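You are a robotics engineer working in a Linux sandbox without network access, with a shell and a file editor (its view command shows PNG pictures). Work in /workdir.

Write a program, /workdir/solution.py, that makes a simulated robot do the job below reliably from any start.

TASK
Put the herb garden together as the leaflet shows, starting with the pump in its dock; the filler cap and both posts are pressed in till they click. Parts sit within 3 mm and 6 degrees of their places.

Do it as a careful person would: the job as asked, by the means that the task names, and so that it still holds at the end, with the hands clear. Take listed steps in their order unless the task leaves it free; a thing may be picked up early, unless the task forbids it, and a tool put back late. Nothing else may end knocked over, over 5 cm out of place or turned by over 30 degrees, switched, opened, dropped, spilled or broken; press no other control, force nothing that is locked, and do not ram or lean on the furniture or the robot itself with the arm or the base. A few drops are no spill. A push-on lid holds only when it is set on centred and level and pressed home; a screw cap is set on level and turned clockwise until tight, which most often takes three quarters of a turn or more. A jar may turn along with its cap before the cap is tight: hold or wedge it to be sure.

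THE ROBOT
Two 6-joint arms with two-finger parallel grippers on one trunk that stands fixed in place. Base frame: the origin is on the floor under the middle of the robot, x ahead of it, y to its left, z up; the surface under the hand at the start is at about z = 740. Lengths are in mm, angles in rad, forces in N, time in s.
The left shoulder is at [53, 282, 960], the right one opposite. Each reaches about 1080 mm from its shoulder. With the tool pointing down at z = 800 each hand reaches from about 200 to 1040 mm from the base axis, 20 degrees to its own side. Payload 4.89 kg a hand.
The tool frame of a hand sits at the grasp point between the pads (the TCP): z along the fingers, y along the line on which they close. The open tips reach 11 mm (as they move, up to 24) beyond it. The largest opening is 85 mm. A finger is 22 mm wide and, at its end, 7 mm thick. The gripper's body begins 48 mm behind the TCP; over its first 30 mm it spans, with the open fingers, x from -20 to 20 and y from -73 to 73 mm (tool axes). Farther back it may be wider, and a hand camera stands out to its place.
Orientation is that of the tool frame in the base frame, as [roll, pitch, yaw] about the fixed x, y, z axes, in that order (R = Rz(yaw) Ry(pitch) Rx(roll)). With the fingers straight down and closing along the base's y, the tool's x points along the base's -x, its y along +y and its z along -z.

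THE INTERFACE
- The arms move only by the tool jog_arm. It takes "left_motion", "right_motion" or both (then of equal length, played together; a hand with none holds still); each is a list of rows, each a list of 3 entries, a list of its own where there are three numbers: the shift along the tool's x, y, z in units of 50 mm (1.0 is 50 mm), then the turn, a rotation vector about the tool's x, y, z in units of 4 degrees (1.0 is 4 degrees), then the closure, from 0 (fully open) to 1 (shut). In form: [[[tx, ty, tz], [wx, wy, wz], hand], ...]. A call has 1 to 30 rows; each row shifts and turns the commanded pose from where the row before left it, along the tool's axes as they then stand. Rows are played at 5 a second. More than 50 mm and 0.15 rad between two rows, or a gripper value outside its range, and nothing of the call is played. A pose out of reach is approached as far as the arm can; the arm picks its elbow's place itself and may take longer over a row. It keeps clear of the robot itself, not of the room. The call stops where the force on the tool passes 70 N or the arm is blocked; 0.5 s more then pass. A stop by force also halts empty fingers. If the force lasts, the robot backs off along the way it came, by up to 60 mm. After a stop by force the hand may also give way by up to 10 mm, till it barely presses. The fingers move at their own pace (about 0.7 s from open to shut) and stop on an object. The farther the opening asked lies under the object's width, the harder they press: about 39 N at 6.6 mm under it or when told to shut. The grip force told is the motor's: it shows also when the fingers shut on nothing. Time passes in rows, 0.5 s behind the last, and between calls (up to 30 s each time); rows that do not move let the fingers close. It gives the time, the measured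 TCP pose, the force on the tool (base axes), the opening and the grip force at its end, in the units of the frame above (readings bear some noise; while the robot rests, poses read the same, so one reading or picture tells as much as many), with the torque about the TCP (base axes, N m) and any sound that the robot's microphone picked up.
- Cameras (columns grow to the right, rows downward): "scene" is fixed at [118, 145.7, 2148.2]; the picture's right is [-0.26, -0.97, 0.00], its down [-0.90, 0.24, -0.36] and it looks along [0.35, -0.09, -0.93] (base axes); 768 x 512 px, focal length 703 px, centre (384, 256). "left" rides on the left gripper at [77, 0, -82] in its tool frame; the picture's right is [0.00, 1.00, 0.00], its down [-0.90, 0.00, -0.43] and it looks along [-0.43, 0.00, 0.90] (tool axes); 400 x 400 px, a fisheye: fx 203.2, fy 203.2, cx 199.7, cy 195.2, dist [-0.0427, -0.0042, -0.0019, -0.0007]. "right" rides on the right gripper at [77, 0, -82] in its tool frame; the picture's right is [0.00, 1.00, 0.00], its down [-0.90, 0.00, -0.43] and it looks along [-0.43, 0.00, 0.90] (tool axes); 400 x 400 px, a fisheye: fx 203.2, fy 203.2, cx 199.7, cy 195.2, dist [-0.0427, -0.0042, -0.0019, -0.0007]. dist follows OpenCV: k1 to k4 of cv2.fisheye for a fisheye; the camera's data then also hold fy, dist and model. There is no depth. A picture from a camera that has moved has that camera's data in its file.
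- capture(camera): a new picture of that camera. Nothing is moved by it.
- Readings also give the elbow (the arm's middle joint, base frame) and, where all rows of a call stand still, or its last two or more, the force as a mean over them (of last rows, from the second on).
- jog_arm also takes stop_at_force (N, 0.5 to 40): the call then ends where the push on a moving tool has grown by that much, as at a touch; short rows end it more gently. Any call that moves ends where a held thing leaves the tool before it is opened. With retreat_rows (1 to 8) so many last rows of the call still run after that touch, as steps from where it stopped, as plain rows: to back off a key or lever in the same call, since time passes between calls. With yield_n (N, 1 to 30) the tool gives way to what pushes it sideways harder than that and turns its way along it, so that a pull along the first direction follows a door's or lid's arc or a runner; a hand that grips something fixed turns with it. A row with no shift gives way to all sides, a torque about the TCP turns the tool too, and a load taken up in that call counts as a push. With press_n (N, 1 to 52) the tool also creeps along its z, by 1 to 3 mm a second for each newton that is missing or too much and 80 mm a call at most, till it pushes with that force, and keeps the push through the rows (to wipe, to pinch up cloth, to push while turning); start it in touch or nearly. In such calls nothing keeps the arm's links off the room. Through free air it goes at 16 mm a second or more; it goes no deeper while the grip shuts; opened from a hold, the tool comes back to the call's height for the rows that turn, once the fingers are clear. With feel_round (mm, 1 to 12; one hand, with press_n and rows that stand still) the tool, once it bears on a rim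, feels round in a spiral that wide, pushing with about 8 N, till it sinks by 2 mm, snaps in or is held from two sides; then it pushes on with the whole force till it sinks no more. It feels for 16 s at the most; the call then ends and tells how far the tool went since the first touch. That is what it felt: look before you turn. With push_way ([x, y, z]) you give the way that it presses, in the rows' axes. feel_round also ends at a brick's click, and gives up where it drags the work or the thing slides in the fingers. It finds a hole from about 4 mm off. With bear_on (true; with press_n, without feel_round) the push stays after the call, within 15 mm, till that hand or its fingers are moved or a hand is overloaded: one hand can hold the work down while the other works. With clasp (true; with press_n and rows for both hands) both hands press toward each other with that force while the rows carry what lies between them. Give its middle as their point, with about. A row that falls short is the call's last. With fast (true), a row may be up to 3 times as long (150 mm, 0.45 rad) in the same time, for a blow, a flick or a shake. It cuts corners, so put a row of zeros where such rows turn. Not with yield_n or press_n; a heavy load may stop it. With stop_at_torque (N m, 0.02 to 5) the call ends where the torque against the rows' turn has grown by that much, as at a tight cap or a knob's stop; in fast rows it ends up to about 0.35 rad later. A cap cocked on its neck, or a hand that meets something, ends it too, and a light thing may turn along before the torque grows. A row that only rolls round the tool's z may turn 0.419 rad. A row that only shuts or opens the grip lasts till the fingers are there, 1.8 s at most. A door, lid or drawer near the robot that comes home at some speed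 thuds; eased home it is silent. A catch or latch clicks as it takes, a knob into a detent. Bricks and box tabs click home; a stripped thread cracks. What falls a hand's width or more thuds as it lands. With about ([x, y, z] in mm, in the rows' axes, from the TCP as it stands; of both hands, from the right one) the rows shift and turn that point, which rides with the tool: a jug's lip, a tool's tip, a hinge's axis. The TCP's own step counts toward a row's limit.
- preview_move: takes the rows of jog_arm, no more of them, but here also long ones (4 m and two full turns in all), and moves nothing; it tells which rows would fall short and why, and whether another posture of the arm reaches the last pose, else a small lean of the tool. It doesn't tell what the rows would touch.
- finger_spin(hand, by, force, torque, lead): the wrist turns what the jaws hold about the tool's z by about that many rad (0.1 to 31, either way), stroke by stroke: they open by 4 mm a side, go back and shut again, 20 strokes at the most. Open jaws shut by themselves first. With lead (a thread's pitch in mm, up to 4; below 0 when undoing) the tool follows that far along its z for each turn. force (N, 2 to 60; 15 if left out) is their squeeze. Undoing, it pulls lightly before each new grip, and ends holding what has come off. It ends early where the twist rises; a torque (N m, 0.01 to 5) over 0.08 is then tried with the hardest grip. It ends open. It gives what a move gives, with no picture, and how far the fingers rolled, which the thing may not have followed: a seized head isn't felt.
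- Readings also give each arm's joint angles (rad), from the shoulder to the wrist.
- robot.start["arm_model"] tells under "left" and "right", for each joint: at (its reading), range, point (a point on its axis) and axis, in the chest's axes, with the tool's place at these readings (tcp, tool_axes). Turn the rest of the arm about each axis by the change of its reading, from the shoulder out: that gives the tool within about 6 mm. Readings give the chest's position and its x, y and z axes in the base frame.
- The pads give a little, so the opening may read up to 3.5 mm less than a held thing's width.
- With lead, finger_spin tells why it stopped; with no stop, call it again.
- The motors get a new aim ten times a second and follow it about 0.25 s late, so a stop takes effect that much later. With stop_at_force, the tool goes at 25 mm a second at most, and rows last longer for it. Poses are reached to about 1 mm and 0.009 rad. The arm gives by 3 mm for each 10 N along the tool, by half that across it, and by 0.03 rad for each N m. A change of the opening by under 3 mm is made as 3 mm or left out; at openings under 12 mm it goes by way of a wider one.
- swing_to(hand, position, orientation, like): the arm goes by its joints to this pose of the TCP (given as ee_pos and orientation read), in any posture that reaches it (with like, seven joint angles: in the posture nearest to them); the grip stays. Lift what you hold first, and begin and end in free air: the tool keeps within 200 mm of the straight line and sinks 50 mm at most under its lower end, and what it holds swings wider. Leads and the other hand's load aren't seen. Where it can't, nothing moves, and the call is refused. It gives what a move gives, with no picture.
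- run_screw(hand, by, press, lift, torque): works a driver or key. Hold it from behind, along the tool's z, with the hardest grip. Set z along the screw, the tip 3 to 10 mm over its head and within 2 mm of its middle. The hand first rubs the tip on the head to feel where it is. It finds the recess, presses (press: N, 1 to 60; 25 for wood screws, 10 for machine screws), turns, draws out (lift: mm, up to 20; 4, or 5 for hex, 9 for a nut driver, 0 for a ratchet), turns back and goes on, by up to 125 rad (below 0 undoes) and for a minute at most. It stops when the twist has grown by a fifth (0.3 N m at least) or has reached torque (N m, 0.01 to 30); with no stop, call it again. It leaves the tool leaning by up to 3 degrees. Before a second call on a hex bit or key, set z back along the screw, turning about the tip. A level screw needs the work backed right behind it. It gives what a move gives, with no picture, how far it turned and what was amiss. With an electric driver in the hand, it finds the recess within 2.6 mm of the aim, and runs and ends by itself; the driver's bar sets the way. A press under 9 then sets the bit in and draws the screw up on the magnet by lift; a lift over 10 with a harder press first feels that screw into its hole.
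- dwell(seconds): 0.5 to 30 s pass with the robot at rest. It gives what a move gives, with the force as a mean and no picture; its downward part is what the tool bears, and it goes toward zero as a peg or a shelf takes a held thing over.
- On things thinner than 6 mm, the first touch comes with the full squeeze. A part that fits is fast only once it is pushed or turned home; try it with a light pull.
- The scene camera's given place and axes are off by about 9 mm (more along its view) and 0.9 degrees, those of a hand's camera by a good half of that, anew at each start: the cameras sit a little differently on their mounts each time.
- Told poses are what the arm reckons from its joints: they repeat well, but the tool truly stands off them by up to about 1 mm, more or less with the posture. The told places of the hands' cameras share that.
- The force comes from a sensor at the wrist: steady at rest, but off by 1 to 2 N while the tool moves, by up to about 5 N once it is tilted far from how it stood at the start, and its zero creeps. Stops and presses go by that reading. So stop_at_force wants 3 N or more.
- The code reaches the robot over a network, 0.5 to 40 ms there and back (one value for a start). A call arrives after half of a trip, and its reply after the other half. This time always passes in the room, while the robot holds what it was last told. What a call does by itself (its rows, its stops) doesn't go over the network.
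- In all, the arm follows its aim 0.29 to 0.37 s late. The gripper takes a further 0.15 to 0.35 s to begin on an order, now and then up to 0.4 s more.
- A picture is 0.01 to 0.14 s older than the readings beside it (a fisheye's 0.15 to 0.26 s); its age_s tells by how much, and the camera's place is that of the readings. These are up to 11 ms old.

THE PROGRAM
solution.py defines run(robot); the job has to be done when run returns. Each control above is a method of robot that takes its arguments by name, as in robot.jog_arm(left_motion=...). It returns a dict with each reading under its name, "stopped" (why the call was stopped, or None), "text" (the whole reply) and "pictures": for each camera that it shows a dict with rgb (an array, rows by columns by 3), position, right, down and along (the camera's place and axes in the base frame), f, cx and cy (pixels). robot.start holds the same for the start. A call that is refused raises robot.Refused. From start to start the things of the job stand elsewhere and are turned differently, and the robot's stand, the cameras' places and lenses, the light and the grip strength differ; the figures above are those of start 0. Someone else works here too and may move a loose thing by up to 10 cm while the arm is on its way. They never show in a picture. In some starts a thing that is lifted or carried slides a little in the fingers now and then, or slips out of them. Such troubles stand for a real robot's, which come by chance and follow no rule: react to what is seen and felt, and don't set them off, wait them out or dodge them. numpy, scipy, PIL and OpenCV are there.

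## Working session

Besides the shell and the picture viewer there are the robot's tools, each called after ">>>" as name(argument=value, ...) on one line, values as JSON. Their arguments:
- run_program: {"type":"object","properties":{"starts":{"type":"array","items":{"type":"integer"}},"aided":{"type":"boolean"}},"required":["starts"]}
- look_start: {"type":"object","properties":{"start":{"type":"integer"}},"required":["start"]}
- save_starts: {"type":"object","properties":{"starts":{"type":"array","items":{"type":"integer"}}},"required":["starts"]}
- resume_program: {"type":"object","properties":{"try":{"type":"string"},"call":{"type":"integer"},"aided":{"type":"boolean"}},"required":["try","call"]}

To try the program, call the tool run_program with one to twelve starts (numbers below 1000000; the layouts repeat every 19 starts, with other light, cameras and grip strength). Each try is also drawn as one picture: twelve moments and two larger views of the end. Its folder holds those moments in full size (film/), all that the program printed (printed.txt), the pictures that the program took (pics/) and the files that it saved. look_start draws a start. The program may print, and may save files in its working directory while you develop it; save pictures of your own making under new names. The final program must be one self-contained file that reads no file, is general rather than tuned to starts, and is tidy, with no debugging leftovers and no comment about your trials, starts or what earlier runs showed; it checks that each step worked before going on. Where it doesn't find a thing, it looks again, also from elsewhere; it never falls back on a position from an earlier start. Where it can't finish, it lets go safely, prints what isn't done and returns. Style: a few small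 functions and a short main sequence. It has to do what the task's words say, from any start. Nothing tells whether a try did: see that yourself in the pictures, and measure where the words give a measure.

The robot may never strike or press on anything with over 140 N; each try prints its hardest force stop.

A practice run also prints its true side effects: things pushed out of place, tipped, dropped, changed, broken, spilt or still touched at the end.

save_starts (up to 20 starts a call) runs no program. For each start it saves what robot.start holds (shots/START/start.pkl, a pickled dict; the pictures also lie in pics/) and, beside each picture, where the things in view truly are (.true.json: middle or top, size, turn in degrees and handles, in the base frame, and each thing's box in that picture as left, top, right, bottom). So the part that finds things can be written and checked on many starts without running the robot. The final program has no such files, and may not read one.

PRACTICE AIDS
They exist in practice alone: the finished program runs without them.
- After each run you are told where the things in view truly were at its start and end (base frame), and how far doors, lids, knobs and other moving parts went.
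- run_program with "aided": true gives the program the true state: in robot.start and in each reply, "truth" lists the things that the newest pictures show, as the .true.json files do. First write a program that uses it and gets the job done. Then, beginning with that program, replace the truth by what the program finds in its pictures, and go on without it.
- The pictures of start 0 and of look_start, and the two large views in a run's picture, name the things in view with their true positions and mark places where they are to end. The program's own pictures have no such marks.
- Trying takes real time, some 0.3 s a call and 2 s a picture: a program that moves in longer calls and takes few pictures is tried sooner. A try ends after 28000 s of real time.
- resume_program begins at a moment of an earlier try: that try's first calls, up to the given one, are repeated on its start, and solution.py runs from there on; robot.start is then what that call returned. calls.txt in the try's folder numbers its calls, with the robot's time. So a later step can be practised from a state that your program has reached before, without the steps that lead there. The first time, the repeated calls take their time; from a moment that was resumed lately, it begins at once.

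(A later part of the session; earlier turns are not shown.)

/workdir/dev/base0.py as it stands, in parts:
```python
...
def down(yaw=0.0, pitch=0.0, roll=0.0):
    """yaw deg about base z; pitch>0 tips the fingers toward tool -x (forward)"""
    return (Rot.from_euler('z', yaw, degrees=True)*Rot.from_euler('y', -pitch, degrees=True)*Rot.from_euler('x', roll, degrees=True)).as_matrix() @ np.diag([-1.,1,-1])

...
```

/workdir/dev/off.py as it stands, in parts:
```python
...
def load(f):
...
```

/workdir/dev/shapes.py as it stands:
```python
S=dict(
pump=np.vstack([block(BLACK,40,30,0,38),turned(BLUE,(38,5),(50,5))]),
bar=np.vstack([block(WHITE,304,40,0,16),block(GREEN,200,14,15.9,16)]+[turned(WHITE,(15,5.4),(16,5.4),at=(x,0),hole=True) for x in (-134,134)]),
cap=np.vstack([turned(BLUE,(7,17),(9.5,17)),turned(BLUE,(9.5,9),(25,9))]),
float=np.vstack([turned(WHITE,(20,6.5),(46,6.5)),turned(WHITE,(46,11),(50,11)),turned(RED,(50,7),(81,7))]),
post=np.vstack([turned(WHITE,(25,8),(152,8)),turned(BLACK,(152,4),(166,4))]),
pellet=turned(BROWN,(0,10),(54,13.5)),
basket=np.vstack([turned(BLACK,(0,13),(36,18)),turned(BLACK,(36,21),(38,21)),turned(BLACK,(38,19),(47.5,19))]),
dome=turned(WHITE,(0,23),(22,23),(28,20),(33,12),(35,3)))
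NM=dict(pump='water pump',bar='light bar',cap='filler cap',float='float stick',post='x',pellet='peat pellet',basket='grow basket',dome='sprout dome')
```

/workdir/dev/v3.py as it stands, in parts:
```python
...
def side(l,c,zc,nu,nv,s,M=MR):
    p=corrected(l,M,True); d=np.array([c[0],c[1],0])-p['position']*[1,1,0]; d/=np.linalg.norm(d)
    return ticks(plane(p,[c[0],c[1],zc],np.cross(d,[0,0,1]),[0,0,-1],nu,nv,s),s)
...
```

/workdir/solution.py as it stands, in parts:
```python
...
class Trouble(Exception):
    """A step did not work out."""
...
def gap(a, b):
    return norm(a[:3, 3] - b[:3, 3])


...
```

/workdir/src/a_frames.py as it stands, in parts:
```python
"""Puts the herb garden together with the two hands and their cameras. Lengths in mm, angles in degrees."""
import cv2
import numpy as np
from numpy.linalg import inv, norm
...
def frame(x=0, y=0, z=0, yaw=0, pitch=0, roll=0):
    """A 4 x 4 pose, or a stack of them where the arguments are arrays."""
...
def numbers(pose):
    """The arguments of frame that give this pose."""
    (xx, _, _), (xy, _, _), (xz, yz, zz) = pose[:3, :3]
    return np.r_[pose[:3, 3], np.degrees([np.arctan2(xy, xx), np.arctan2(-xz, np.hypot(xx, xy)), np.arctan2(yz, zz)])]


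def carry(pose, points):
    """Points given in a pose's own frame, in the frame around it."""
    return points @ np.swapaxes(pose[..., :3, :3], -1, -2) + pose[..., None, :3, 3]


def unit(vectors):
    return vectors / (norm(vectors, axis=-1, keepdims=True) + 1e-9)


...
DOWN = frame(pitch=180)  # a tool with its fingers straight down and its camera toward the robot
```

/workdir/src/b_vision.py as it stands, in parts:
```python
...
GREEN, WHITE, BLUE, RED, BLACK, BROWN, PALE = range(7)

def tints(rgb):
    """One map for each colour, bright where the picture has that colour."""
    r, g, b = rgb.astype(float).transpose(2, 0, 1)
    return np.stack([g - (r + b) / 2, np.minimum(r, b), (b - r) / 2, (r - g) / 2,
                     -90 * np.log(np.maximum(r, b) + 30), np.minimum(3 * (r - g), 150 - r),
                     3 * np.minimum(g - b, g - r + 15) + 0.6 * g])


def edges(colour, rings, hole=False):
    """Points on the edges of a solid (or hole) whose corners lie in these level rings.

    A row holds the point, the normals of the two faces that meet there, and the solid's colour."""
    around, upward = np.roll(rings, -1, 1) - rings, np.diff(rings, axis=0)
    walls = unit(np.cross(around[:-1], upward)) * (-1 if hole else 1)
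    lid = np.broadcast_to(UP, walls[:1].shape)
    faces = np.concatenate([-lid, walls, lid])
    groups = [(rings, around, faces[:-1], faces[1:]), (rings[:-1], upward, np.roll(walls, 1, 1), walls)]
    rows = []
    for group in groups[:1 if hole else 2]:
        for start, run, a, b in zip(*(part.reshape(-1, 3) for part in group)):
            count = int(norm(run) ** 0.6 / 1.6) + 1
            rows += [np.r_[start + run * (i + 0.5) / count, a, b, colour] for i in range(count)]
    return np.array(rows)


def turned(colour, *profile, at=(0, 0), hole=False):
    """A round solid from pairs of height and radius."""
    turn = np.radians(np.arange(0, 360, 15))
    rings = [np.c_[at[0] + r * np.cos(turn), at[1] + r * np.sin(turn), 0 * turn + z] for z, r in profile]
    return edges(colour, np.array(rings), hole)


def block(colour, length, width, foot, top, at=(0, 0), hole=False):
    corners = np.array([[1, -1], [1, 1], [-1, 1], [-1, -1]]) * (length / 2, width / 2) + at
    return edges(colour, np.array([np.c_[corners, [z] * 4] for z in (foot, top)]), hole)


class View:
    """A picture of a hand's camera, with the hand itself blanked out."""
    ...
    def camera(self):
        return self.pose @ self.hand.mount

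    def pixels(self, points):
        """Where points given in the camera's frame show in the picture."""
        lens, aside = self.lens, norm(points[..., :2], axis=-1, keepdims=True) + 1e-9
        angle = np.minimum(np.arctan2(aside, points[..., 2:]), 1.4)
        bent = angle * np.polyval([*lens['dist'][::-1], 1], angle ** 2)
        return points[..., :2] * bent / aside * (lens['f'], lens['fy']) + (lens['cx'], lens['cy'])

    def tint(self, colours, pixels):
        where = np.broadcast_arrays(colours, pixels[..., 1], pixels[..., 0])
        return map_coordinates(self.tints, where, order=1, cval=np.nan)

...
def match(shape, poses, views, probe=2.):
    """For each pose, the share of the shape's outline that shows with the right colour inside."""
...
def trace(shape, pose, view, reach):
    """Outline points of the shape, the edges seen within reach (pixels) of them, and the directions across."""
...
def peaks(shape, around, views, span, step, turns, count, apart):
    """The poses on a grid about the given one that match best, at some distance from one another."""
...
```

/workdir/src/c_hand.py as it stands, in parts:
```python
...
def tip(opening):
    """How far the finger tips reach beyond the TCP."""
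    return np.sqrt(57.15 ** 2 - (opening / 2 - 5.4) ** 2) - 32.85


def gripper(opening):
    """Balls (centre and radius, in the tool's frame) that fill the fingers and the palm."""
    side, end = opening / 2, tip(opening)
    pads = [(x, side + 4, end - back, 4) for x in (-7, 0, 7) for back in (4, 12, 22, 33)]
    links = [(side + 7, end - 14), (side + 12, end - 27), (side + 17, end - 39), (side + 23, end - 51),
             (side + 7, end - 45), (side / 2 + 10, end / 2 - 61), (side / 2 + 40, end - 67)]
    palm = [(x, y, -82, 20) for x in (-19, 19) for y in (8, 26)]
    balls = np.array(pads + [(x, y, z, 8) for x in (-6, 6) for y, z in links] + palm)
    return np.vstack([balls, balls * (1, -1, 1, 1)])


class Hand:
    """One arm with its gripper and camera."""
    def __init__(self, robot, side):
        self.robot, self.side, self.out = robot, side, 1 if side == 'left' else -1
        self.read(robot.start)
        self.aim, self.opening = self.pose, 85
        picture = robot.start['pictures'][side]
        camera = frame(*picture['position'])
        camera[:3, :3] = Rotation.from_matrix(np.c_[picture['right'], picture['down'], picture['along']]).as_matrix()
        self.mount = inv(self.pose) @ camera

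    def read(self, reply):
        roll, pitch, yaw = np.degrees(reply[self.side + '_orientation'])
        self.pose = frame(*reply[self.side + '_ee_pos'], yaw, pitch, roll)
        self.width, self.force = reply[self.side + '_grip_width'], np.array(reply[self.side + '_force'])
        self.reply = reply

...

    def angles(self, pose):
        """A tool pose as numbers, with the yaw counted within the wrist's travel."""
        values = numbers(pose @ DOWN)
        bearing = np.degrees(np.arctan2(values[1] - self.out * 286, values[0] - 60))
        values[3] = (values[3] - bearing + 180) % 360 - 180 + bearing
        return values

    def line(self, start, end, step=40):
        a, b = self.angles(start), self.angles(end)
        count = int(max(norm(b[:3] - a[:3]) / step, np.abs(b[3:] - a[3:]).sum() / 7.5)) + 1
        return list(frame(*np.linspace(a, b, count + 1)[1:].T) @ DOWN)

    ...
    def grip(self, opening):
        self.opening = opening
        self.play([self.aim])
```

```bash
cd /workdir && python - <<'E'
s=open('/workdir/src/b_vision.py').read()
a=s.index('def tints'); b=s.index('def edges')
s=s[:a]+'''def tints(rgb):
    """One map for each colour, bright where the picture has that colour."""
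    r, g, b = rgb.astype(float).transpose(2, 0, 1)
    green = g - (r + b) / 2
    black = -90 * np.log(np.maximum(r, b) + 30)
    brown = np.minimum(3 * (r - g), 150 - r)
    pale = 3 * np.minimum.reduce([g - b, g - r + 15, 30 - green]) + 0.6 * g
    return np.stack([green, np.minimum(r, b), (b - r) / 2, (r - g) / 2, black, brown, pale])


'''+s[b:]
open('/workdir/src/b_vision.py','w').write(s)
s=open('/workdir/src/a_frames.py').read()
s=s.replace('import cv2\n','from dataclasses import dataclass\n\nimport cv2\n',1)
open('/workdir/src/a_frames.py','w').write(s)

s=open('/workdir/src/c_hand.py').read()
a=s.index('    def angles'); b=s.index('    def line')
s=s[:a]+'''    def posture(self, poses):
        """For tool poses: balls that fill the arm, the reach to spare, the arm's bearing and the wrist's twist."""
        shoulder, along = np.array([60, 420 * self.out, 960]), poses[:, :3, 2]
        wrist = poses[:, :3, 3] - 242 * along - shoulder
        bearing = np.arctan2(wrist[:, 1], wrist[:, 0]) + self.out * np.arcsin(134 / norm(wrist[:, :2], axis=1).clip(134))
        across = np.c_[-np.sin(bearing), np.cos(bearing), 0 * bearing]
        link = unit(np.cross(along, across))
        joint = wrist - 100 * link + 134 * self.out * across
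        span = norm(joint, axis=1, keepdims=True)
        ahead = (span ** 2 + 425 ** 2 - 392 ** 2) / (2 * span)
        elbow = unit(joint) * ahead + np.cross(unit(joint), across) * np.sqrt((425 ** 2 - ahead ** 2).clip(0))
        centres = [wrist + 130 * along, wrist + 65 * along, wrist, wrist - 100 * link, *np.linspace(joint, elbow, 6)]
        twist = np.arctan2(-(link * poses[:, :3, 1]).sum(1), -(link * poses[:, :3, 0]).sum(1))
        return np.stack(centres, 1) + shoulder, 817 - span[:, 0], np.degrees(bearing), np.degrees(twist)

    def angles(self, pose):
        """A tool pose as numbers, with the yaw counted within the wrist's travel."""
        values = numbers(pose @ DOWN)
        _, _, bearing, twist = self.posture(pose[None])
        values[3] += 360 * np.round((bearing[0] + twist[0] - values[3]) / 360)
        return values

'''+s[b:]
s=s.replace("self.aim, self.opening = self.pose, 85","self.aim, self.opening, self.held = self.pose, 85, None\n        self.rest = frame(400, 290 * self.out, 1060) @ DOWN")
s+='''    def look(self):
        return View(self, self.robot.capture(camera=self.side)['pictures'][self.side])

'''
open('/workdir/src/c_hand.py','w').write(s)
E
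cat > src/d_kit.py <<'E'
# ---------------------------------------------------------------- the kit

TABLE, TRAY = 740, 744
ANY_TURN, HALF_TURN = np.arange(0, 360, 10), np.array([0, 180])


@dataclass(eq=False)
class Kind:
    """A kind of part, described in a frame at the middle of its foot."""
    name: str
    shape: np.ndarray       # what the cameras look for
    bodies: list            # what the hands keep clear of: x, y, half length, half width, height, corner radius
    width: float = 0        # between the fingers
    grip: tuple = (0, 0, 0, 0)  # x, y, height of the finger tips and yaw of the grip
    turns: np.ndarray = None    # the turns that leave the part as it was
    entry: float = 0        # how deep it goes into its seat
    press: float = 0        # the push (N) that makes it click


@dataclass(eq=False)
class Thing:
    kind: Kind
    pose: np.ndarray
    loose: bool = True


def round_body(radius, height, x=0, y=0):
    return x, y, radius, radius, height, radius


CELLS = [(x, 22) for x in (-84, -28, 28, 84)]
SOCKETS = [(-134, 22), (134, 22)]
FLOAT_HOLE, FILLER_HOLE, DOCK = (-100, -36), (100, -36), (127, 11)
HOLES = [(cell, 19.3) for cell in CELLS] + [(FLOAT_HOLE, 7.1), (FILLER_HOLE, 12.8)]

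TANK = Kind('tank', np.vstack([block(WHITE, 310, 131.4, 0, 67), block(BLACK, 36, 46, 5, 12, at=DOCK)]),
            [(0, y, 155, 1.5, 67, 0) for y in (-64.5, 64.5)] + [(x, 0, 1.5, 66, 67, 0) for x in (-153.5, 153.5)])
ROOM = Kind('room about the tank', None, [(0, 0, 600, 600, 4, 0), (0, 260, 215, 100, 320, 0), (855, 0, 300, 600, 900, 0)])
PUMP = Kind('pump', np.vstack([block(BLACK, 40, 30, 0, 38), turned(BLUE, (38, 5), (50, 5))]),
            [(0, 0, 20, 15, 38, 0), round_body(5, 50)], 40, (0, 0, 26, 90), HALF_TURN, entry=10)
DECK = Kind('deck', np.vstack([block(GREEN, 309.6, 132, 9.5, 12)]
                              + [turned(GREEN, (9.5, r), (12, r), at=at, hole=True) for at, r in HOLES]),
            [(0, 0, 155, 66, 12, 0), (0, -32, 30, 6, 32, 0)] + [round_body(12.5, 30, *at) for at in SOCKETS],
            12, (0, -32, 16, 0), np.array([0]), entry=9)
BASKET = Kind('basket', np.vstack([turned(BLACK, (46.5, 15.6), (46.6, 15.6)),
                                   turned(BLACK, (0, 13), (35, 21), (37, 21), (47, 19))]),
              [round_body(21, 37), round_body(19, 47.5)], 38, (0, 0, 39, 0), ANY_TURN, entry=35)
PELLET = Kind('pellet', turned(BROWN, (0, 9.3), (51, 13.8)), [round_body(13.5, 54)], 27, (0, 0, 44, 0), ANY_TURN, entry=45)
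DOME = Kind('dome', turned(PALE, (23.5, 20.8), (28.7, 19), (32.8, 13), (35, 4)),
            [round_body(23, 35)], 44, (0, 0, 10, 0), ANY_TURN, entry=22)
CAP = Kind('filler cap', np.vstack([turned(BLUE, (7, 17), (9.5, 17)), turned(BLUE, (9.5, 9), (25, 9))]),
           [round_body(17, 9.5), round_body(9, 25)], 18, (0, 0, 13, 0), ANY_TURN, entry=7, press=35)
FLOAT = Kind('float stick', np.vstack([turned(WHITE, (20, 6.5), (46, 6.5)), turned(WHITE, (46, 11), (50, 11)),
                                       turned(RED, (50, 7), (81, 7))]),
             [round_body(11, 50), round_body(7, 81)], 14, (0, 0, 60, 0), ANY_TURN, entry=46)
POST = Kind('post', np.vstack([turned(WHITE, (25, 8), (152, 8)), turned(BLACK, (152, 4), (166, 4))]),
            [round_body(8, 166)], 16, (0, 0, 125, 0), ANY_TURN, entry=18, press=35)
BAR = Kind('light bar', np.vstack([block(WHITE, 304, 40, 0, 16), block(GREEN, 200, 14, 15.9, 16)]
                                  + [turned(WHITE, (15, 5.4), (16, 5.4), at=(x, 0), hole=True) for x, _ in SOCKETS]),
           [(0, 0, 152, 20, 16, 0)], 40, (0, 0, 4, 0), HALF_TURN, entry=14)

# The leaflet's steps: the part, what it goes on, and its seat there.
STEPS = [(PUMP, TANK, frame(*DOCK, 4, 90)), (DECK, TANK, frame(z=59))]
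STEPS += [(kind, DECK, frame(*cell, z)) for kind, z in ((BASKET, -23), (PELLET, -20), (DOME, 14)) for cell in CELLS]
STEPS += [(CAP, DECK, frame(*FILLER_HOLE, 5)), (FLOAT, DECK, frame(*FLOAT_HOLE, -34))]
STEPS += [(POST, DECK, frame(*socket, 12)) for socket in SOCKETS[::-1]] + [(BAR, DECK, frame(0, 22, 164))]

E
cat > src/e_plan.py <<'E'
# ---------------------------------------------------------------- planning

def clearances(things, centres, radii):
    """For each set of balls, the least distance to each of the things."""
    result = []
    for thing in things:
        local, least = carry(inv(thing.pose), centres), np.inf
        for x, y, length, width, height, corner in thing.kind.bodies:
            beyond = abs(local[..., :2] - (x, y)) - (length - corner, width - corner)
            beside = norm(beyond.clip(0), axis=-1) + beyond.max(-1).clip(None, 0) - corner
            above = local[..., 2] - height
            distance = np.where((beside > 0) & (above > 0), np.hypot(beside, above), np.maximum(beside, above))
            least = np.minimum(least, (distance - radii).min(-1))
        result.append(least)
    return np.stack(result, -1)


def risk(hand, poses, opening, things, margin=1., load=np.zeros((0, 3))):
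    """How tight these tool poses are, in reach and in room; infinite where they can't be taken."""
    arm, spare, _, twist = hand.posture(poses)
    balls = np.vstack([gripper(opening), (83, 0, -95, 30), np.c_[load, np.zeros(len(load))]])
    centres = np.concatenate([carry(poses, balls[:, :3]), arm], 1)
    room = clearances(things, centres, np.r_[balls[:, 3], 45, 45, [58] * 8])
    cost = 20 * np.exp(-room.clip(0) / 4).sum(1) + 20 * np.exp(-spare.clip(0) / 20) + (twist / 110) ** 2
    return np.where((room.min(1) > margin) & (spare > 4) & (abs(twist) < 165), cost, np.inf)


def raised(poses, by):
    return frame(z=by) @ poses


def work_risk(hand, poses, thing, things):
    """The risk of gripping or releasing the thing at these tool poses and of rising from there."""
    opening = thing.kind.width + 10
    rise = np.maximum(thing.kind.entry + 30, 930 - poses[:, 2, 3])
    return risk(hand, poses, opening, things + [thing]) + risk(hand, raised(poses, rise), opening, things)


def grasps(kind, pitch):
    """Tool poses, in the part's frame, that grip it with the fingers leaning by the pitch."""
    x, y, tips, yaw = kind.grip
    lean = np.radians(abs(pitch))
    turns = kind.turns if len(kind.turns) > 1 else HALF_TURN
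    middle = frame(x, y, tips + 11 * (np.cos(lean) + np.sin(lean)), yaw + turns, pitch)
    return middle @ DOWN @ frame(z=11 - tip(kind.width))


def plan(hands, thing, goal, things):
    """The cost, hand and grasp (in the thing's frame) of the best way to bring the thing to the goal."""
    others, best = [other for other in things if other is not thing], (np.inf, None, None)
    for hand in hands:
        for pitch in sorted(range(-60, 61, 10), key=abs):
            lean_cost = (pitch / 12) ** 2
            if lean_cost > best[0]:
                break
            options = grasps(thing.kind, pitch)
            taking = work_risk(hand, thing.pose @ options, thing, others)
            if np.isfinite(taking.min()):
                giving = work_risk(hand, goal @ options, Thing(thing.kind, goal), others)
                costs = lean_cost + taking + (giving.min() if len(thing.kind.turns) > 1 else giving)
                if costs.min() < best[0]:
                    best = costs.min(), hand, options[costs.argmin()]
    return best

E
cat > dev/t9.py <<'E'
exec(open('/workdir/dev/off.py').read()); exec(open('/workdir/dev/shapes.py').read())
import json
TK=pickle.load(open('/workdir/dev/tanks.pkl','rb'))
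class Rb: pass
for i in (map(int,sys.argv[1:]) if sys.argv[1:] else range(19)):
    rb=Rb(); rb.start=pickle.load(open(f'/workdir/shots/{i}/start.pkl','rb')); hands=[Hand(rb,'left'),Hand(rb,'right')]
    th={}
    for c in ('scene','left','right'):
        for t in json.load(open(f'/workdir/shots/{i}/pics/000_{c}.true.json'))['things']: th[(t['name'],tuple(t['centre']))]=t
    K={'water pump':PUMP,'grow deck':DECK,'grow basket':BASKET,'peat pellet':PELLET,'sprout dome':DOME,'float stick':FLOAT,'light bar':BAR}
    things=[Thing(K[t['name']],frame(*t['centre'][:2],t['foot_top_z'][0],t['yaw'])) for t in th.values() if t['name'] in K]
    deck=[t for t in things if t.kind is DECK][0]
    things+=[Thing(CAP,deck.pose@frame(-58,172)),Thing(POST,deck.pose@frame(75,172)),Thing(POST,deck.pose@frame(135,172))]
    if not any(t.kind is FLOAT for t in things): things.append(Thing(FLOAT,deck.pose@frame(10,172)))
    tp=frame(round((TK[i][0]+5-5)/50)*50-5,round((TK[i][1]+13.5)/50)*50-13.5,740,-90); tank=Thing(TANK,tp,False); things+=[tank,Thing(ROOM,tp,False)]
    line=f'{i} {tp[0,3]:.0f},{tp[1,3]:.0f}:'; t0=time.time()
    for kind,base,seat in STEPS:
        goal=(tank if base is TANK else deck).pose@seat; c=[t for t in things if t.kind is kind and t.loose]
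        if not c: line+=' -'; continue
        t=min(c,key=lambda t:t.pose[0,3]); cost,h,g=plan(hands,t,goal,things)
        f=lambda cost,h,g:'X' if h is None else f'{h.side[0]}{numbers(g@DOWN)[4]:.0f}/{cost:.0f}'
        line+=f' {kind.name[:2]}:'+f(cost,h,g)
        if cost>45 and kind not in (BASKET,PELLET,DOME):
            st=tp@frame(0,-150,0,90 if kind is PUMP else 0); line+='['+f(*plan(hands,t,st,things)); t.pose=st; line+=' '+f(*plan(hands,t,goal,things))+']'
        t.pose=goal; t.loose=False
    print(line,round(time.time()-t0))
E
python - <<'E'
exec(open('/workdir/dev/off.py').read())
class Rb: pass
rb=Rb(); rb.start=pickle.load(open('/workdir/shots/2/start.pkl','rb'))
for s in ('left','right'):
    h=Hand(rb,s); a,sp,b,t=h.posture(h.pose[None]); print(a[0,-1],rb.start[s+'_elbow'],sp,b,t,np.degrees(rb.start[s+'_joint angles']))
    print(h.posture((frame(600,200*h.out,900,100)@DOWN)[None])[1:])
E
python dev/t9.py
```

```text
[ -17.88  338.18 1369.71] [-13.1, 333.0, 1370.0] [436.07] [46.41] [-46.74] [-46.41 -15.41   0.   124.62 109.21  90.13 -46.7 ]
(array([315.33]), array([-8.88]), array([108.88]))
[  90.71 -424.75 1383.86] [91.8, -418.1, 1384.1] [325.8] [-8.8] [8.89] [ -8.82   4.18   0.   106.23 110.41  90.01  -8.88]
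(array([315.33]), array([8.88]), array([91.12]))
0 745,-14: pu:l-20/29 de:l-0/16 ba:l-10/17 ba:r-10/17 ba:r-10/17 ba:r-10/18 pe:r-10/24 pe:r-10/24 pe:r-10/24 pe:r-10/24 do:r-10/24 do:r-20/27 do:r-20/27 do:r-20/26 fi:l-10/18 fl:l-0/13 po:l-20/17 po:l-0/12 li:l-10/20 9
1 845,-14: pu:X[l-0/15 r-10/26] de:l-10/19 ba:l-20/20 ba:r-20/20 ba:r-20/19 ba:r-20/19 pe:r-30/29 pe:r-20/27 pe:r-20/26 pe:r-10/25 do:r-20/29 do:r-20/29 do:r-20/28 do:r-20/26 fi:l-20/20 fl:l-20/17 po:l-40/27 po:l-20/16 li:l-30/37 10
2 895,-64: pu:X[l-10/15 r-10/30] de:l-30/29 ba:r-30/22 ba:r-30/23 ba:r-20/22 ba:r-30/22 pe:r-30/30 pe:r-20/29 pe:r-20/27 pe:r-20/27 do:r-30/31 do:r-30/32 do:r-20/30 do:r-20/30 fi:l-30/27 fl:l-10/15 po:l-50/44 po:l-20/20 li:X[l-10/30 r50/55] 10
3 745,86: pu:l-10/25 de:l-0/16 ba:l-10/17 ba:l-10/18 ba:r-10/18 ba:r-10/18 pe:l-10/24 pe:r-20/26 pe:r-20/26 pe:r-10/25 do:l-10/24 do:l-30/32 do:r30/38 do:r-30/30 fi:l-10/18 fl:l-10/15 po:l-10/14 po:l-0/12 li:l-10/19 10
4 795,-114: pu:r-20/33 de:l-20/20 ba:r-10/17 ba:r-10/18 ba:r-10/18 ba:r-10/18 pe:r-10/24 pe:r-10/24 pe:r-10/24 pe:r-10/24 do:r-10/23 do:r-10/24 do:r-10/25 do:r-10/24 fi:l-30/23 fl:l-10/16 po:l-40/30 po:l-10/14 li:l-30/34 10
5 895,-114: pu:X[l-10/17 r10/29] de:l-40/35 ba:r-20/21 ba:r-20/21 ba:r-20/22 ba:r-20/28 pe:r-20/29 pe:r-20/27 pe:r-20/26 pe:r-20/26 do:r-20/30 do:r-20/29 do:r-20/29 do:r-20/27 fi:l-40/32 fl:l-20/17 po:l-60/64[l-10/14 r-10/16] po:l-30/21 li:X[l-20/30 r40/51] 11
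6 895,-14: pu:X[l-10/15 r-10/34] de:l-30/25 ba:l-30/23 ba:r-30/24 ba:r-20/22 ba:r-20/22 pe:r-30/33 pe:r-30/30 pe:r-20/29 pe:r-20/27 do:r-30/35 do:r-30/34 do:r-30/33 do:r-30/31 fi:l-30/23 fl:l-10/14 po:l-50/35 po:l-20/19 li:X[l-10/30 r50/61] 10
7 845,-114: pu:r-20/32 de:r-10/22 ba:r-20/18 ba:r-10/19 ba:r-10/18 ba:r-10/18 pe:r-20/26 pe:r-10/25 pe:r-10/25 pe:r-10/25 do:r-20/26 do:r-10/26 do:r-10/26 do:r-10/24 fi:r-30/23 fl:l-10/16 po:l-50/40 po:l-20/17 li:r-30/36 10
8 845,-14: pu:X[l-0/15 r-10/26] de:l-10/19 ba:l-20/19 ba:r-20/21 ba:r-20/19 ba:r-20/21 pe:l-20/26 pe:r-20/27 pe:r-20/26 pe:r-20/26 do:r-20/29 do:r-20/29 do:r-20/28 do:r-20/26 fi:l-20/20 fl:l-0/13 po:l-40/27 po:l-20/16 li:l-30/37 10
9 795,-64: pu:r-30/38 de:l-10/18 ba:r-10/18 ba:r-10/18 ba:r-10/18 ba:r-10/18 pe:r-10/25 pe:r-10/24 pe:r-10/25 pe:r-10/24 do:r-10/25 do:r-10/24 do:r-10/27 do:r-20/26 fi:l-20/20 fl:l-0/13 po:l-30/25 po:l-10/14 li:l-30/27 9
10 845,-14: pu:X[l10/15 r-10/26] de:l-10/19 ba:r-20/22 ba:r-20/20 ba:r-20/19 ba:r-20/21 pe:r-30/29 pe:r-20/27 pe:r-20/29 pe:r-20/26 do:r-20/29 do:r-20/28 do:r-20/28 do:r-20/27 fi:l-20/20 fl:l-10/14 po:l-40/27 po:l-10/16 li:l-30/37 10
11 745,36: pu:l-10/26 de:l-0/16 ba:l-10/17 ba:r-10/18 ba:r-10/18 ba:r-10/17 pe:r-20/25 pe:r-10/24 pe:r-10/24 pe:r-10/24 do:r-20/26 do:r-20/27 do:r-20/27 do:r-20/26 fi:l-10/19 fl:l-0/12 po:l-20/16 po:l-0/12 li:l-10/19 10
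12 845,-114: pu:r-30/44 de:l-30/24 ba:r-20/18 ba:r-10/19 ba:r-10/18 ba:r-10/18 pe:r-20/26 pe:r-10/26 pe:r-10/25 pe:r-10/25 do:r-20/26 do:r-20/27 do:r-20/29 do:r-10/26 fi:l-30/26 fl:l-10/14 po:l-50/40 po:l-20/17 li:X[l-10/30 r-20/34] 10
13 745,-64: pu:l-20/33 de:l-0/16 ba:r-10/17 ba:r-10/17 ba:r-10/18 ba:r-10/17 pe:r-10/24 pe:r-10/24 pe:r-10/24 pe:r-10/24 do:r-10/24 do:r-20/27 do:r-10/25 do:r-20/26 fi:l-20/19 fl:l-0/13 po:l-30/21 po:l-0/12 li:l-20/21 10
14 745,-114: pu:r-20/30 de:l-10/17 ba:r-10/17 ba:r-10/17 ba:r-10/17 ba:r-10/18 pe:r-10/24 pe:r-10/24 pe:r-10/24 pe:r-10/24 do:r-20/25 do:r-10/24 do:r-20/27 do:r-20/26 fi:l-20/20 fl:l-10/14 po:l-30/24 po:l-10/13 li:l-30/25 10
15 795,-14: pu:l-30/36 de:l-0/17 ba:r-20/18 ba:r-10/18 ba:r-10/18 ba:r-10/18 pe:r-20/25 pe:r-10/25 pe:r-30/30 pe:r-10/24 do:r-20/26 do:r-20/27 do:r-20/28 do:r-20/26 fi:l-20/20 fl:l-0/12 po:l-30/21 po:l-10/13 li:l-20/24 10
16 745,86: pu:l-10/25 de:l-0/16 ba:l-10/17 ba:l-10/18 ba:r-10/18 ba:r-10/18 pe:l-10/24 pe:l-20/26 pe:r-20/26 pe:r-10/24 do:l-10/25 do:r-20/28 do:r-30/32 do:r-20/29 fi:l-10/18 fl:l-0/13 po:l-10/14 po:l-0/12 li:l-10/19 10
17 795,-14: pu:l-30/36 de:l-0/17 ba:l-10/18 ba:r-10/18 ba:r-10/18 ba:r-10/18 pe:r-20/25 pe:r-10/25 pe:r-10/24 pe:r-10/24 do:r-20/26 do:r-20/27 do:r-20/30 do:r-10/25 fi:l-20/19 fl:l-0/13 po:l-30/21 po:l-10/13 li:l-20/24 10
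18 795,36: pu:l-20/30 de:l-0/16 ba:l-20/19 ba:r-20/19 ba:r-10/18 ba:r-10/19 pe:l-10/24 pe:r-20/26 pe:r-10/25 pe:r-10/24 do:r-20/27 do:r-20/27 do:r-20/29 do:r-20/26 fi:l-10/18 fl:l-0/13 po:l-20/18 po:l-10/13 li:l-20/22 10
```

```bash
cd /workdir && python - <<'E'
s=open('/workdir/src/e_plan.py').read()
s=s.replace("def risk(hand, poses, opening, things, margin=1., load=np.zeros((0, 3))):","def risk(hand, poses, opening, things, comfort=4, load=np.zeros((0, 3))):")
s=s.replace("np.exp(-room.clip(0) / 4)","np.exp(-room.clip(0) / comfort)").replace("room.min(1) > margin","room.min(1) > 1")
a=s.index('def work_risk'); b=s.index('def grasps')
s=s[:a]+'''def overhead(poses, kind):
    """The poses straight above these from which a hand travels with such a part."""
    return raised(poses, np.maximum(kind.entry + 30, 930 - poses[..., 2, 3]))


def work_risk(hand, poses, thing, things):
    """The risk of gripping or releasing the thing at these tool poses and of rising from there."""
    opening = thing.kind.width + 10
    return risk(hand, poses, opening, things + [thing]) + risk(hand, overhead(poses, thing.kind), opening, things)


'''+s[b:]
s=s.replace('''            lean_cost = (pitch / 12) ** 2
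''','''            lean_cost = abs(pitch) / 2.5 + 12 * (hand.out * thing.pose[1, 3] < hand.out * goal[1, 3] - 200)
''')
s=s.replace("hand.out * goal[1, 3] - 200)","hand.out * goal[1, 3] - 50)")
s+='''
def route(hand, target, things):
    """Two poses through which the hand and its load get to the target over whatever is in the way."""
    load = np.zeros((0, 3))
    if hand.held:
        load = carry(hand.hold, hand.held.kind.shape[::6, :3] * (1, 1, 0))
    others, best = [thing for thing in things if thing is not hand.held], (np.inf, None)
    level = max(hand.aim[2, 3], target[2, 3])
    for inward in (0, 60, 150):
        for extra in (0, 25, 50, 90, 130, 180):
            if 0.03 * (inward + extra) > best[0]:
                break
            stops = [frame(*inward * unit(hand.rest[:2, 3] - end[:2, 3]), level + extra - end[2, 3]) @ end
                     for end in (hand.aim, target)]
            path = np.array(hand.path(stops + [target], step=15))
            cost = risk(hand, path, hand.width, others, 10, load).mean() + 0.03 * (inward + extra)
            if cost < best[0]:
                best = cost, stops
    if best[1] is None:
        raise Trouble(f'the {hand.side} hand has no free way')
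    return best[1]

'''
open('/workdir/src/e_plan.py','w').write(s)

s=open('/workdir/src/c_hand.py').read()
a=s.index('    def line'); b=s.index('    def grip')
s=s[:a]+'''    def path(self, stops, step=40):
        """Poses at even steps from the present aim through the stops."""
        corners, poses = [self.angles(pose) for pose in [self.aim, *stops]], []
        for a, b in zip(corners, corners[1:]):
            count = int(np.ceil(max(norm(b[:3] - a[:3]) / step, abs(b[3:] - a[3:]).sum() / 7.5)))
            poses += list(frame(*np.linspace(a, b, count + 1).T) @ DOWN)[1:]
        return poses or [stops[-1]]

    def move(self, *stops):
        """Goes through the stops and comes to rest at the last."""
        poses = self.path(stops) + [stops[-1]] * 2
        for first in range(0, len(poses), 30):
            if self.play(poses[first:first + 30]):
                raise Trouble(f'the {self.side} arm was stopped: {self.reply["stopped"]}')

    def creep(self, target):
        """Goes slowly toward the target and tells whether it touched something on the way."""
        return bool(self.play(self.path([target], step=10) + [target] * 2, stop_at_force=5))

    def press(self, force):
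        """Feels round for the hole under what is held and presses it straight down."""
        self.play([self.aim] * 2, press_n=force, feel_round=4, push_way=list(-self.aim[2, :3]))
        self.aim = self.pose

'''+s[b:]
s=s.replace("self.aim, self.opening, self.held = self.pose, 85, None","self.aim, self.opening = self.pose, 85\n        self.held, self.hold = None, None  # the thing in the fingers and its pose in the tool's frame")
open('/workdir/src/c_hand.py','w').write(s)
E
cat > src/f_bench.py <<'E'
# ---------------------------------------------------------------- the work

SEEN = 0.42  # the match from which a part counts as seen
LOOSE_PARTS = {'left': {PUMP: 1, CAP: 1, FLOAT: 1, POST: 2, BAR: 1}, 'right': {BASKET: 4, PELLET: 4, DOME: 4}}


def is_round(kind):
    return kind.turns is ANY_TURN


def slack(kind, shift, height=0):
    """The spread of a fit for a part that stands level."""
    return shift, shift, height, 0 if is_round(kind) else shift / 2, 0, 0


def search(kind, views, around, span, count=1):
    """Up to count poses near the given one, within the span (x, y), at which such a part shows."""
    size = abs(kind.shape[:, :2]).max()
    step = 12 if size > 100 else 5
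    turn = 0 if is_round(kind) else np.degrees(step / size)
    turns = np.arange(-(30 // turn), 30 // turn + 1) * turn if turn else [0]
    found = []
    for pose in peaks(kind.shape, around, views, span, step, turns, count + 2, size + 10):
        pose = peaks(kind.shape, pose, views, (step, step), step / 3, turn * np.linspace(-0.6, 0.6, 5), 1, 1) or [pose]
        pose = fit(kind.shape, pose[0], views, slack(kind, 3, 0 if size > 100 else 3))
        found.append((match(kind.shape, pose[None], views)[0], pose))
    return [pose for score, pose in sorted(found, key=lambda entry: -entry[0]) if score > SEEN][:count]


def woodiness(points, views):
    """The share of these points that show the reddish table top."""
    reds = np.concatenate([view.tint(RED, view.pixels(carry(inv(view.camera()), points))) for view in views])
    return (reds > 6).sum() / max(np.isfinite(reds).sum(), 1)


class Bench:
    """What the robot knows of its work place, and what it does there."""

    def __init__(self, robot):
        self.left, self.right = self.hands = Hand(robot, 'left'), Hand(robot, 'right')
        self.things, self.bases, self.trays = [], {}, {}

    def travel(self, hand, *stops):
        """Brings the other hand out of the way and this one through the stops."""
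        for other in self.hands:
            if other is not hand and gap(other.aim, other.rest) > 10:
                other.move(*route(other, other.rest, self.things), other.rest)
        hand.move(*route(hand, stops[0], self.things), *stops)

    def look_from(self, hand, x, y, z, yaw):
        """A view from this place, or from the nearest one toward the hand's rest that is free."""
        poses = frame(*np.linspace((x, y, z), hand.rest[:3, 3], 30).T, yaw) @ DOWN
        hand.opening = 85
        self.travel(hand, poses[np.argmax(risk(hand, poses, 85, self.things, 10) < 12)])
        return hand.look()

    def calibrate(self, hand, thing, height):
        """Finds how the camera really sits on the hand, from views of a large part."""
        spots = [(thing.pose @ frame(along))[:2, 3] for along in (-60, 0, 60)]
        yaws = (-100, 5, 100) if hand is self.left else (-90, 15, 110)
        views = [self.look_from(hand, *spot, height, yaw) for spot, yaw in zip(spots[::-1], yaws)]
        views.append(self.look_from(hand, *spots[1], height + 100, -20 * hand.out))
        thing.pose = fit(thing.kind.shape, thing.pose, views, slack(thing.kind, 8), (6, 6, 10, 0.6, 0.6, 0.6),
                         (14, 9, 6, 4, 2.5, 1.5, 1.5))
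        if match(thing.kind.shape, thing.pose[None], views)[0] < SEEN:
            raise Trouble(f'the {hand.side} camera does not see the {thing.kind.name} clearly')

    def find_bases(self):
        """Finds the tank and the deck, and calibrates both cameras on them."""
        self.right.move(self.right.rest)
        views = []
        for x, y in ((700, 150), (820, 250), (600, 50), (600, 350)):
            self.left.move(frame(x, y, 1060) @ DOWN)
            views.append(self.left.look())
            decks = search(DECK, views, frame(780, 250, TRAY), (220, 250))
            tanks = search(TANK, views, frame(820, 0, TABLE, -90), (220, 220))
            if decks and tanks:
                break
        else:
            raise Trouble('the tank or the deck was not found')
        tank, deck = self.bases[TANK], self.bases[DECK] = Thing(TANK, tanks[0], False), Thing(DECK, decks[0])
        self.things = [tank, deck, Thing(ROOM, tank.pose, False)]
        self.calibrate(self.left, deck, 870)
        tank.pose = self.things[2].pose = fit(TANK.shape, tank.pose, views, slack(TANK, 8), reaches=(9, 6, 4, 2.5))
        self.trays = {'left': deck.pose[:2, 3] + (0, 140), 'right': tank.pose[:2, 3] + (-20, -330)}
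        self.survey(self.left)
        self.calibrate(self.right, tank, 890)
        self.survey(self.right)

    def survey(self, hand):
        """Finds the parts that are still loose on and about the tray on this hand's side."""
        x, y = self.trays[hand.side]
        height = 1010 if hand is self.left else 950
        rounds = [[(-110, -30, 0), (0, -10, 60), (90, -30, -25)], [(110, 20, 20), (-20, 50, -60), (-170, 30, 30)]]
        wanted = {kind: count - sum(thing.kind is kind and not thing.loose for thing in self.things)
                  for kind, count in LOOSE_PARTS[hand.side].items()}
        views = []
        for spots in rounds:
            views += [self.look_from(hand, x + dx, y + hand.out * dy, height, hand.out * yaw) for dx, dy, yaw in spots]
            found = [Thing(kind, pose) for kind, count in wanted.items() if count
                     for pose in search(kind, views, frame(x, y, TRAY), (260, 210), count)]
            if len(found) == sum(wanted.values()):
                break
        for thing in found:
            ring = turned(RED, (0, thing.kind.width / 2 + 8), (1, thing.kind.width / 2 + 8))[:, :3]
            thing.pose[2, 3] = TABLE if woodiness(carry(thing.pose, ring), views) > 0.6 else TRAY
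            thing.pose = fit(thing.kind.shape, thing.pose, views, slack(thing.kind, 3))
        self.things = [thing for thing in self.things if not (thing.loose and thing.kind in wanted)] + found

    def confirm(self, thing, view, span):
        """Corrects the thing's pose by a close view."""
        kind = thing.kind
        near = peaks(kind.shape, thing.pose, [view], (span, span), 2, [0], 1, 1) or [thing.pose]
        pose = fit(kind.shape, near[0], [view], slack(kind, 2))
        if match(kind.shape, pose[None], [view])[0] < SEEN:
            raise Trouble(f'the {kind.name} is not where it was')
        thing.pose = pose

    def take(self, hand, thing, grasp):
        """Grips the thing and lifts it."""
        kind = thing.kind
        clear = max(body[4] for body in kind.bodies) - kind.grip[2] + 20
        hand.opening = kind.width + 10
        self.travel(hand, overhead(thing.pose @ grasp, kind), raised(thing.pose @ grasp, clear))
        self.confirm(thing, hand.look(), 6)
        hand.move(raised(thing.pose @ grasp, clear - 10))
        if hand.creep(thing.pose @ grasp):
            raise Trouble(f'the fingers met something beside the {kind.name}')
        self.confirm(thing, hand.look(), 2)
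        if gap(hand.pose, thing.pose @ grasp) > 1.2:
            hand.move(thing.pose @ grasp)
        hand.grip(0)
        if abs(hand.width - kind.width) > 4:
            raise Trouble(f'the fingers did not get the {kind.name}')
        x, _, z, _, pitch, _ = numbers(inv(hand.pose) @ thing.pose @ grasp)
        hand.held, hand.hold = thing, frame(x, 0, z, pitch=pitch) @ inv(grasp)
        hand.move(overhead(hand.aim, kind))

    def put(self, hand, base, seat):
        """Sets the held thing into its seat on the base and lets go."""
        thing, kind = hand.held, hand.held.kind
        others = [other for other in self.things if other is not thing]
        options = seat @ frame(yaw=kind.turns) @ inv(hand.hold)
        costs = work_risk(hand, base.pose @ options, Thing(kind, base.pose @ seat), others)
        tool = options[costs.argmin()]
        self.travel(hand, overhead(base.pose @ tool, kind), raised(base.pose @ tool, kind.entry + 15))
        view = hand.look()
        if base.kind is not ROOM:
            base.pose = fit(base.kind.shape, base.pose, [view], (1, 1, 0, 0.2, 0, 0))
        target = base.pose @ tool
        hand.move(raised(target, kind.entry + 5))
        error = (target @ hand.hold - hand.pose @ hand.hold)[:2, 3]
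        target = frame(*error) @ target if norm(error) > 0.6 else target
        hand.creep(raised(target, -6))
        if kind.press or hand.pose[2, 3] - target[2, 3] > 4:
            hand.press(kind.press or 10)
        thing.pose, hand.held = hand.pose @ hand.hold, None
        hand.grip(kind.width + 10)
        hand.move(raised(hand.aim, 50))
        hand.look()
        hand.move(overhead(target, kind))

    def install(self, kind, base, seat):
        """Brings a loose part of this kind into its seat, by way of the table where no hand reaches both."""
        thing = min((thing for thing in self.things if thing.kind is kind and thing.loose), key=lambda t: t.pose[0, 3])
        cost, hand, grasp = plan(self.hands, thing, base.pose @ seat, self.things)
        if cost > 60:
            room, spot = self.things[2], frame(0, -150, 0, 90 * (kind is PUMP))
            cost, hand, grasp = plan(self.hands, thing, room.pose @ spot, self.things)
            self.take(hand, thing, grasp)
            self.put(hand, room, spot)
            cost, hand, grasp = plan(self.hands, thing, base.pose @ seat, self.things)
        self.take(hand, thing, grasp)
        self.put(hand, base, seat)
        thing.loose = False


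def run(robot):
    bench = Bench(robot)
    bench.find_bases()
    for kind, base, seat in STEPS:
        bench.install(kind, bench.bases[base], seat)
        if kind is DECK:
            bench.calibrate(bench.right, bench.bases[DECK], 900)
    for hand in bench.hands:
        bench.travel(hand, hand.rest)
E
cat > dev/trace.py <<'E'


# ======== development tracing (not part of the final program)
import pickle, time, traceback, sys
_NM={'pump':'water pump','light bar':'light bar','filler cap':'filler cap','float stick':'float stick','pellet':'peat pellet','basket':'grow basket','dome':'sprout dome','deck':'grow deck'}
_LOG=[]; _TXT=open('trace.txt','w'); _B=[]
np.set_printoptions(precision=1,suppress=True,linewidth=220)
def _say(*a): print(*a,file=_TXT,flush=True)
def _true(reply,kind,p):
    c=[t for t in reply.get('truth') or [] if t['name']==_NM.get(kind.name)]
    if not c: return None
    t=min(c,key=lambda t:norm(np.array(t['centre'])-p)); return t
def _err(reply,kind,pose):
    h=max(b[4] for b in kind.bodies); mid=(pose@frame(z=h/2))[:3,3]; t=_true(reply,kind,mid)
    return '-' if t is None else f"true-est {np.array(t['centre'])-mid} tilt {t['tilt']}"+('' if is_round(kind) else f" yaw {(t['yaw']-numbers(pose)[3]+90)%180-90:.1f}")
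def _caller():
    f=sys._getframe(2); n=[]
    while f and len(n)<3:
        if not f.f_code.co_name.startswith(('_','<')): n.append(f.f_code.co_name)
        f=f.f_back
    return '/'.join(n[::-1])
_CALLS=[0]
def _wrap():
    play,look=Hand.play,Hand.look
    def _play(s,poses,**k):
        r=play(s,poses,**k); _CALLS[0]+=1; t=s.reply['text']
        extra=' | '.join(l for l in t.split('\n') if l.split(':')[0].strip() not in s.reply or 'sound' in l or 'feel' in l or 'felt' in l)[:300] if (k or r or 'sound' in t) else ''
        _say(f"  #{_CALLS[0]} t{s.reply['t']:.0f} {s.side[0]} {_caller()} n{len(poses)} {numbers(s.pose@DOWN)} w{s.width:.1f} F{s.force}",('HELD '+_err(s.reply,s.held.kind,s.pose@s.hold)) if s.held else '',('STOP '+r[:90]) if r else '',extra)
        return r
    def _look(s):
        r=s.robot.capture(camera=s.side); _CALLS[0]+=1; pic=r['pictures'][s.side]
        _LOG.append(dict(name=_caller(),call=_CALLS[0],side=s.side,pic=pic,pose=s.pose,width=s.width,truth=r.get('truth'),mount=s.mount,held=(s.held.kind.name,s.hold) if s.held else None,things=[(t.kind.name,t.pose.copy(),t.loose) for t in _B[0].things]))
        _say(f'  #{_CALLS[0]} pic {len(_LOG)-1}'); return View(s,pic)
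    Hand.play,Hand.look=_play,_look
    def after(name,note):
        f=getattr(Bench,name,None)
        if f is None: return
        def _g(s,*a,**k):
            try: r=f(s,*a,**k)
            except Trouble as e: _say('TROUBLE',name,e); raise
            _say(name.upper(),note(s,*a)); return r
        setattr(Bench,name,_g)
    init=Bench.__init__
    def _init(s,r): init(s,r); _B.append(s); s._m=[h.mount for h in s.hands]
    Bench.__init__=_init
    last=lambda s:max((h.reply for h in s.hands),key=lambda r:r['t'])
    after('calibrate',lambda s,h,t,*a:f"{h.side} {np.round(numbers(inv(s._m[s.hands.index(h)])@h.mount),2).tolist()} {np.round(numbers(t.pose),2).tolist()} "+_err(h.reply,t.kind,t.pose))
    after('survey',lambda s,h,*a:'\n    '.join(['']+[f'{t.kind.name} {numbers(t.pose)[:4]} '+_err(h.reply,t.kind,t.pose) for t in s.things if t.loose and t.kind in LOOSE_PARTS[h.side]]))
    after('confirm',lambda s,t,v,*a:f'{t.kind.name} {numbers(t.pose)[:4]} m{match(t.kind.shape,t.pose[None],[v])[0]:.2f} '+_err(v.hand.reply,t.kind,t.pose))
    def _rel(s,kind,base,seat):
        g=base.pose@seat; t=min((t for t in s.things if t.kind is kind),key=lambda t:gap(t.pose,g))
        return f'{kind.name} believed-goal {(t.pose-g)[:3,3]} goal: '+_err(last(s),kind,g)+f' base {numbers(base.pose)[:4]}'
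    after('install',_rel)
_wrap(); _run=run
def run(robot):
    t0=time.time()
    try: _run(robot)
    except Exception: _say(traceback.format_exc()); print('EXC',traceback.format_exc()[-200:])
    pickle.dump(_LOG,open('log.pkl','wb')); _say('real',time.time()-t0,'cpu',time.process_time())
E
cat > dev/mk.sh <<'E'
#!/bin/bash
cd /workdir; python - "$@" <<'P'
import glob,sys
s='\n'.join(open(f).read() for f in sorted(glob.glob('src/*.py')))
if 'final' not in sys.argv: s+=open('dev/trace.py').read()
open('solution.py','w').write(s); compile(s,'s','exec'); print(len(s.split('\n')),'lines')
P
E
chmod +x dev/mk.sh; dev/mk.sh; sed -i 's/\[a-e\]_/[a-f]_/' dev/off.py
```

```text
709 lines
```

>>> run_program(starts=[0], aided=true)

```text
start 0: the program ran to its end; ended at 113 s after 53 calls; force stops 0; side effects: garden deck is still touched; picture: runs/009_start0/film.png
truly, at the start (base frame, mm): water pump middle [565.0, 415.0, 769.0], turned 3.0 degrees; grow deck middle [702.0, 249.0, 760.0], turned 3.0 degrees; grow basket middle [571.0, -220.0, 768.0], turned 114.0 degrees; peat pellet middle [597.0, -336.0, 771.0], turned -92.0 degrees; sprout dome middle [594.0, -424.0, 761.0], turned -92.0 degrees; grow basket middle [680.0, -251.0, 768.0], turned -92.0 degrees; peat pellet middle [677.0, -339.0, 771.0], turned -92.0 degrees; sprout dome middle [674.0, -427.0, 761.0], turned -92.0 degrees; grow basket middle [753.0, -270.0, 768.0], turned 92.0 degrees; peat pellet middle [727.0, -351.0, 771.0], turned 152.0 degrees; sprout dome middle [754.0, -429.0, 761.0], turned -92.0 degrees; grow basket middle [818.0, -233.0, 768.0], turned -51.0 degrees; peat pellet middle [841.0, -372.0, 771.0], turned -104.0 degrees; sprout dome middle [837.0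, -448.0, 761.0], turned -111.0 degrees; float stick middle [704.0, 421.0, 784.0], turned -87.0 degrees; light bar middle [697.0, 367.0, 752.0], turned 3.0 degrees
truly, at the end (base frame, mm): water pump middle [756.0, -140.0, 772.0], turned 180.0 degrees; grow deck middle [702.0, 248.0, 760.0], turned 3.0 degrees; grow basket middle [571.0, -220.0, 768.0], turned 114.0 degrees; peat pellet middle [597.0, -336.0, 771.0], turned -92.0 degrees; sprout dome middle [594.0, -424.0, 761.0], turned -92.0 degrees; grow basket middle [680.0, -251.0, 768.0], turned -92.0 degrees; peat pellet middle [677.0, -339.0, 771.0], turned -92.0 degrees; sprout dome middle [674.0, -427.0, 761.0], turned -92.0 degrees; grow basket middle [753.0, -270.0, 768.0], turned 92.0 degrees; peat pellet middle [727.0, -351.0, 771.0], turned 152.0 degrees; sprout dome middle [754.0, -429.0, 761.0], turned -92.0 degrees; grow basket middle [818.0, -233.0, 768.0], turned -51.0 degrees; peat pellet middle [841.0, -372.0, 771.0], turned -104.0 degrees; sprout dome middle [837.0, -448.0, 761.0], turned -111.0 degrees; float stick middle [704.0, 421.0, 784.0], turned -87.0 degrees; light bar middle [697.0, 367.0, 752.0], turned 3.0 degrees
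EXC ~~~~~~^^^^^^^^^^^^^^^^^^^^
  File "solution.py", line 591, in take
    raise Trouble(f'the fingers met something beside the {kind.name}')
<run_path>.Trouble: the fingers met something beside the deck
```

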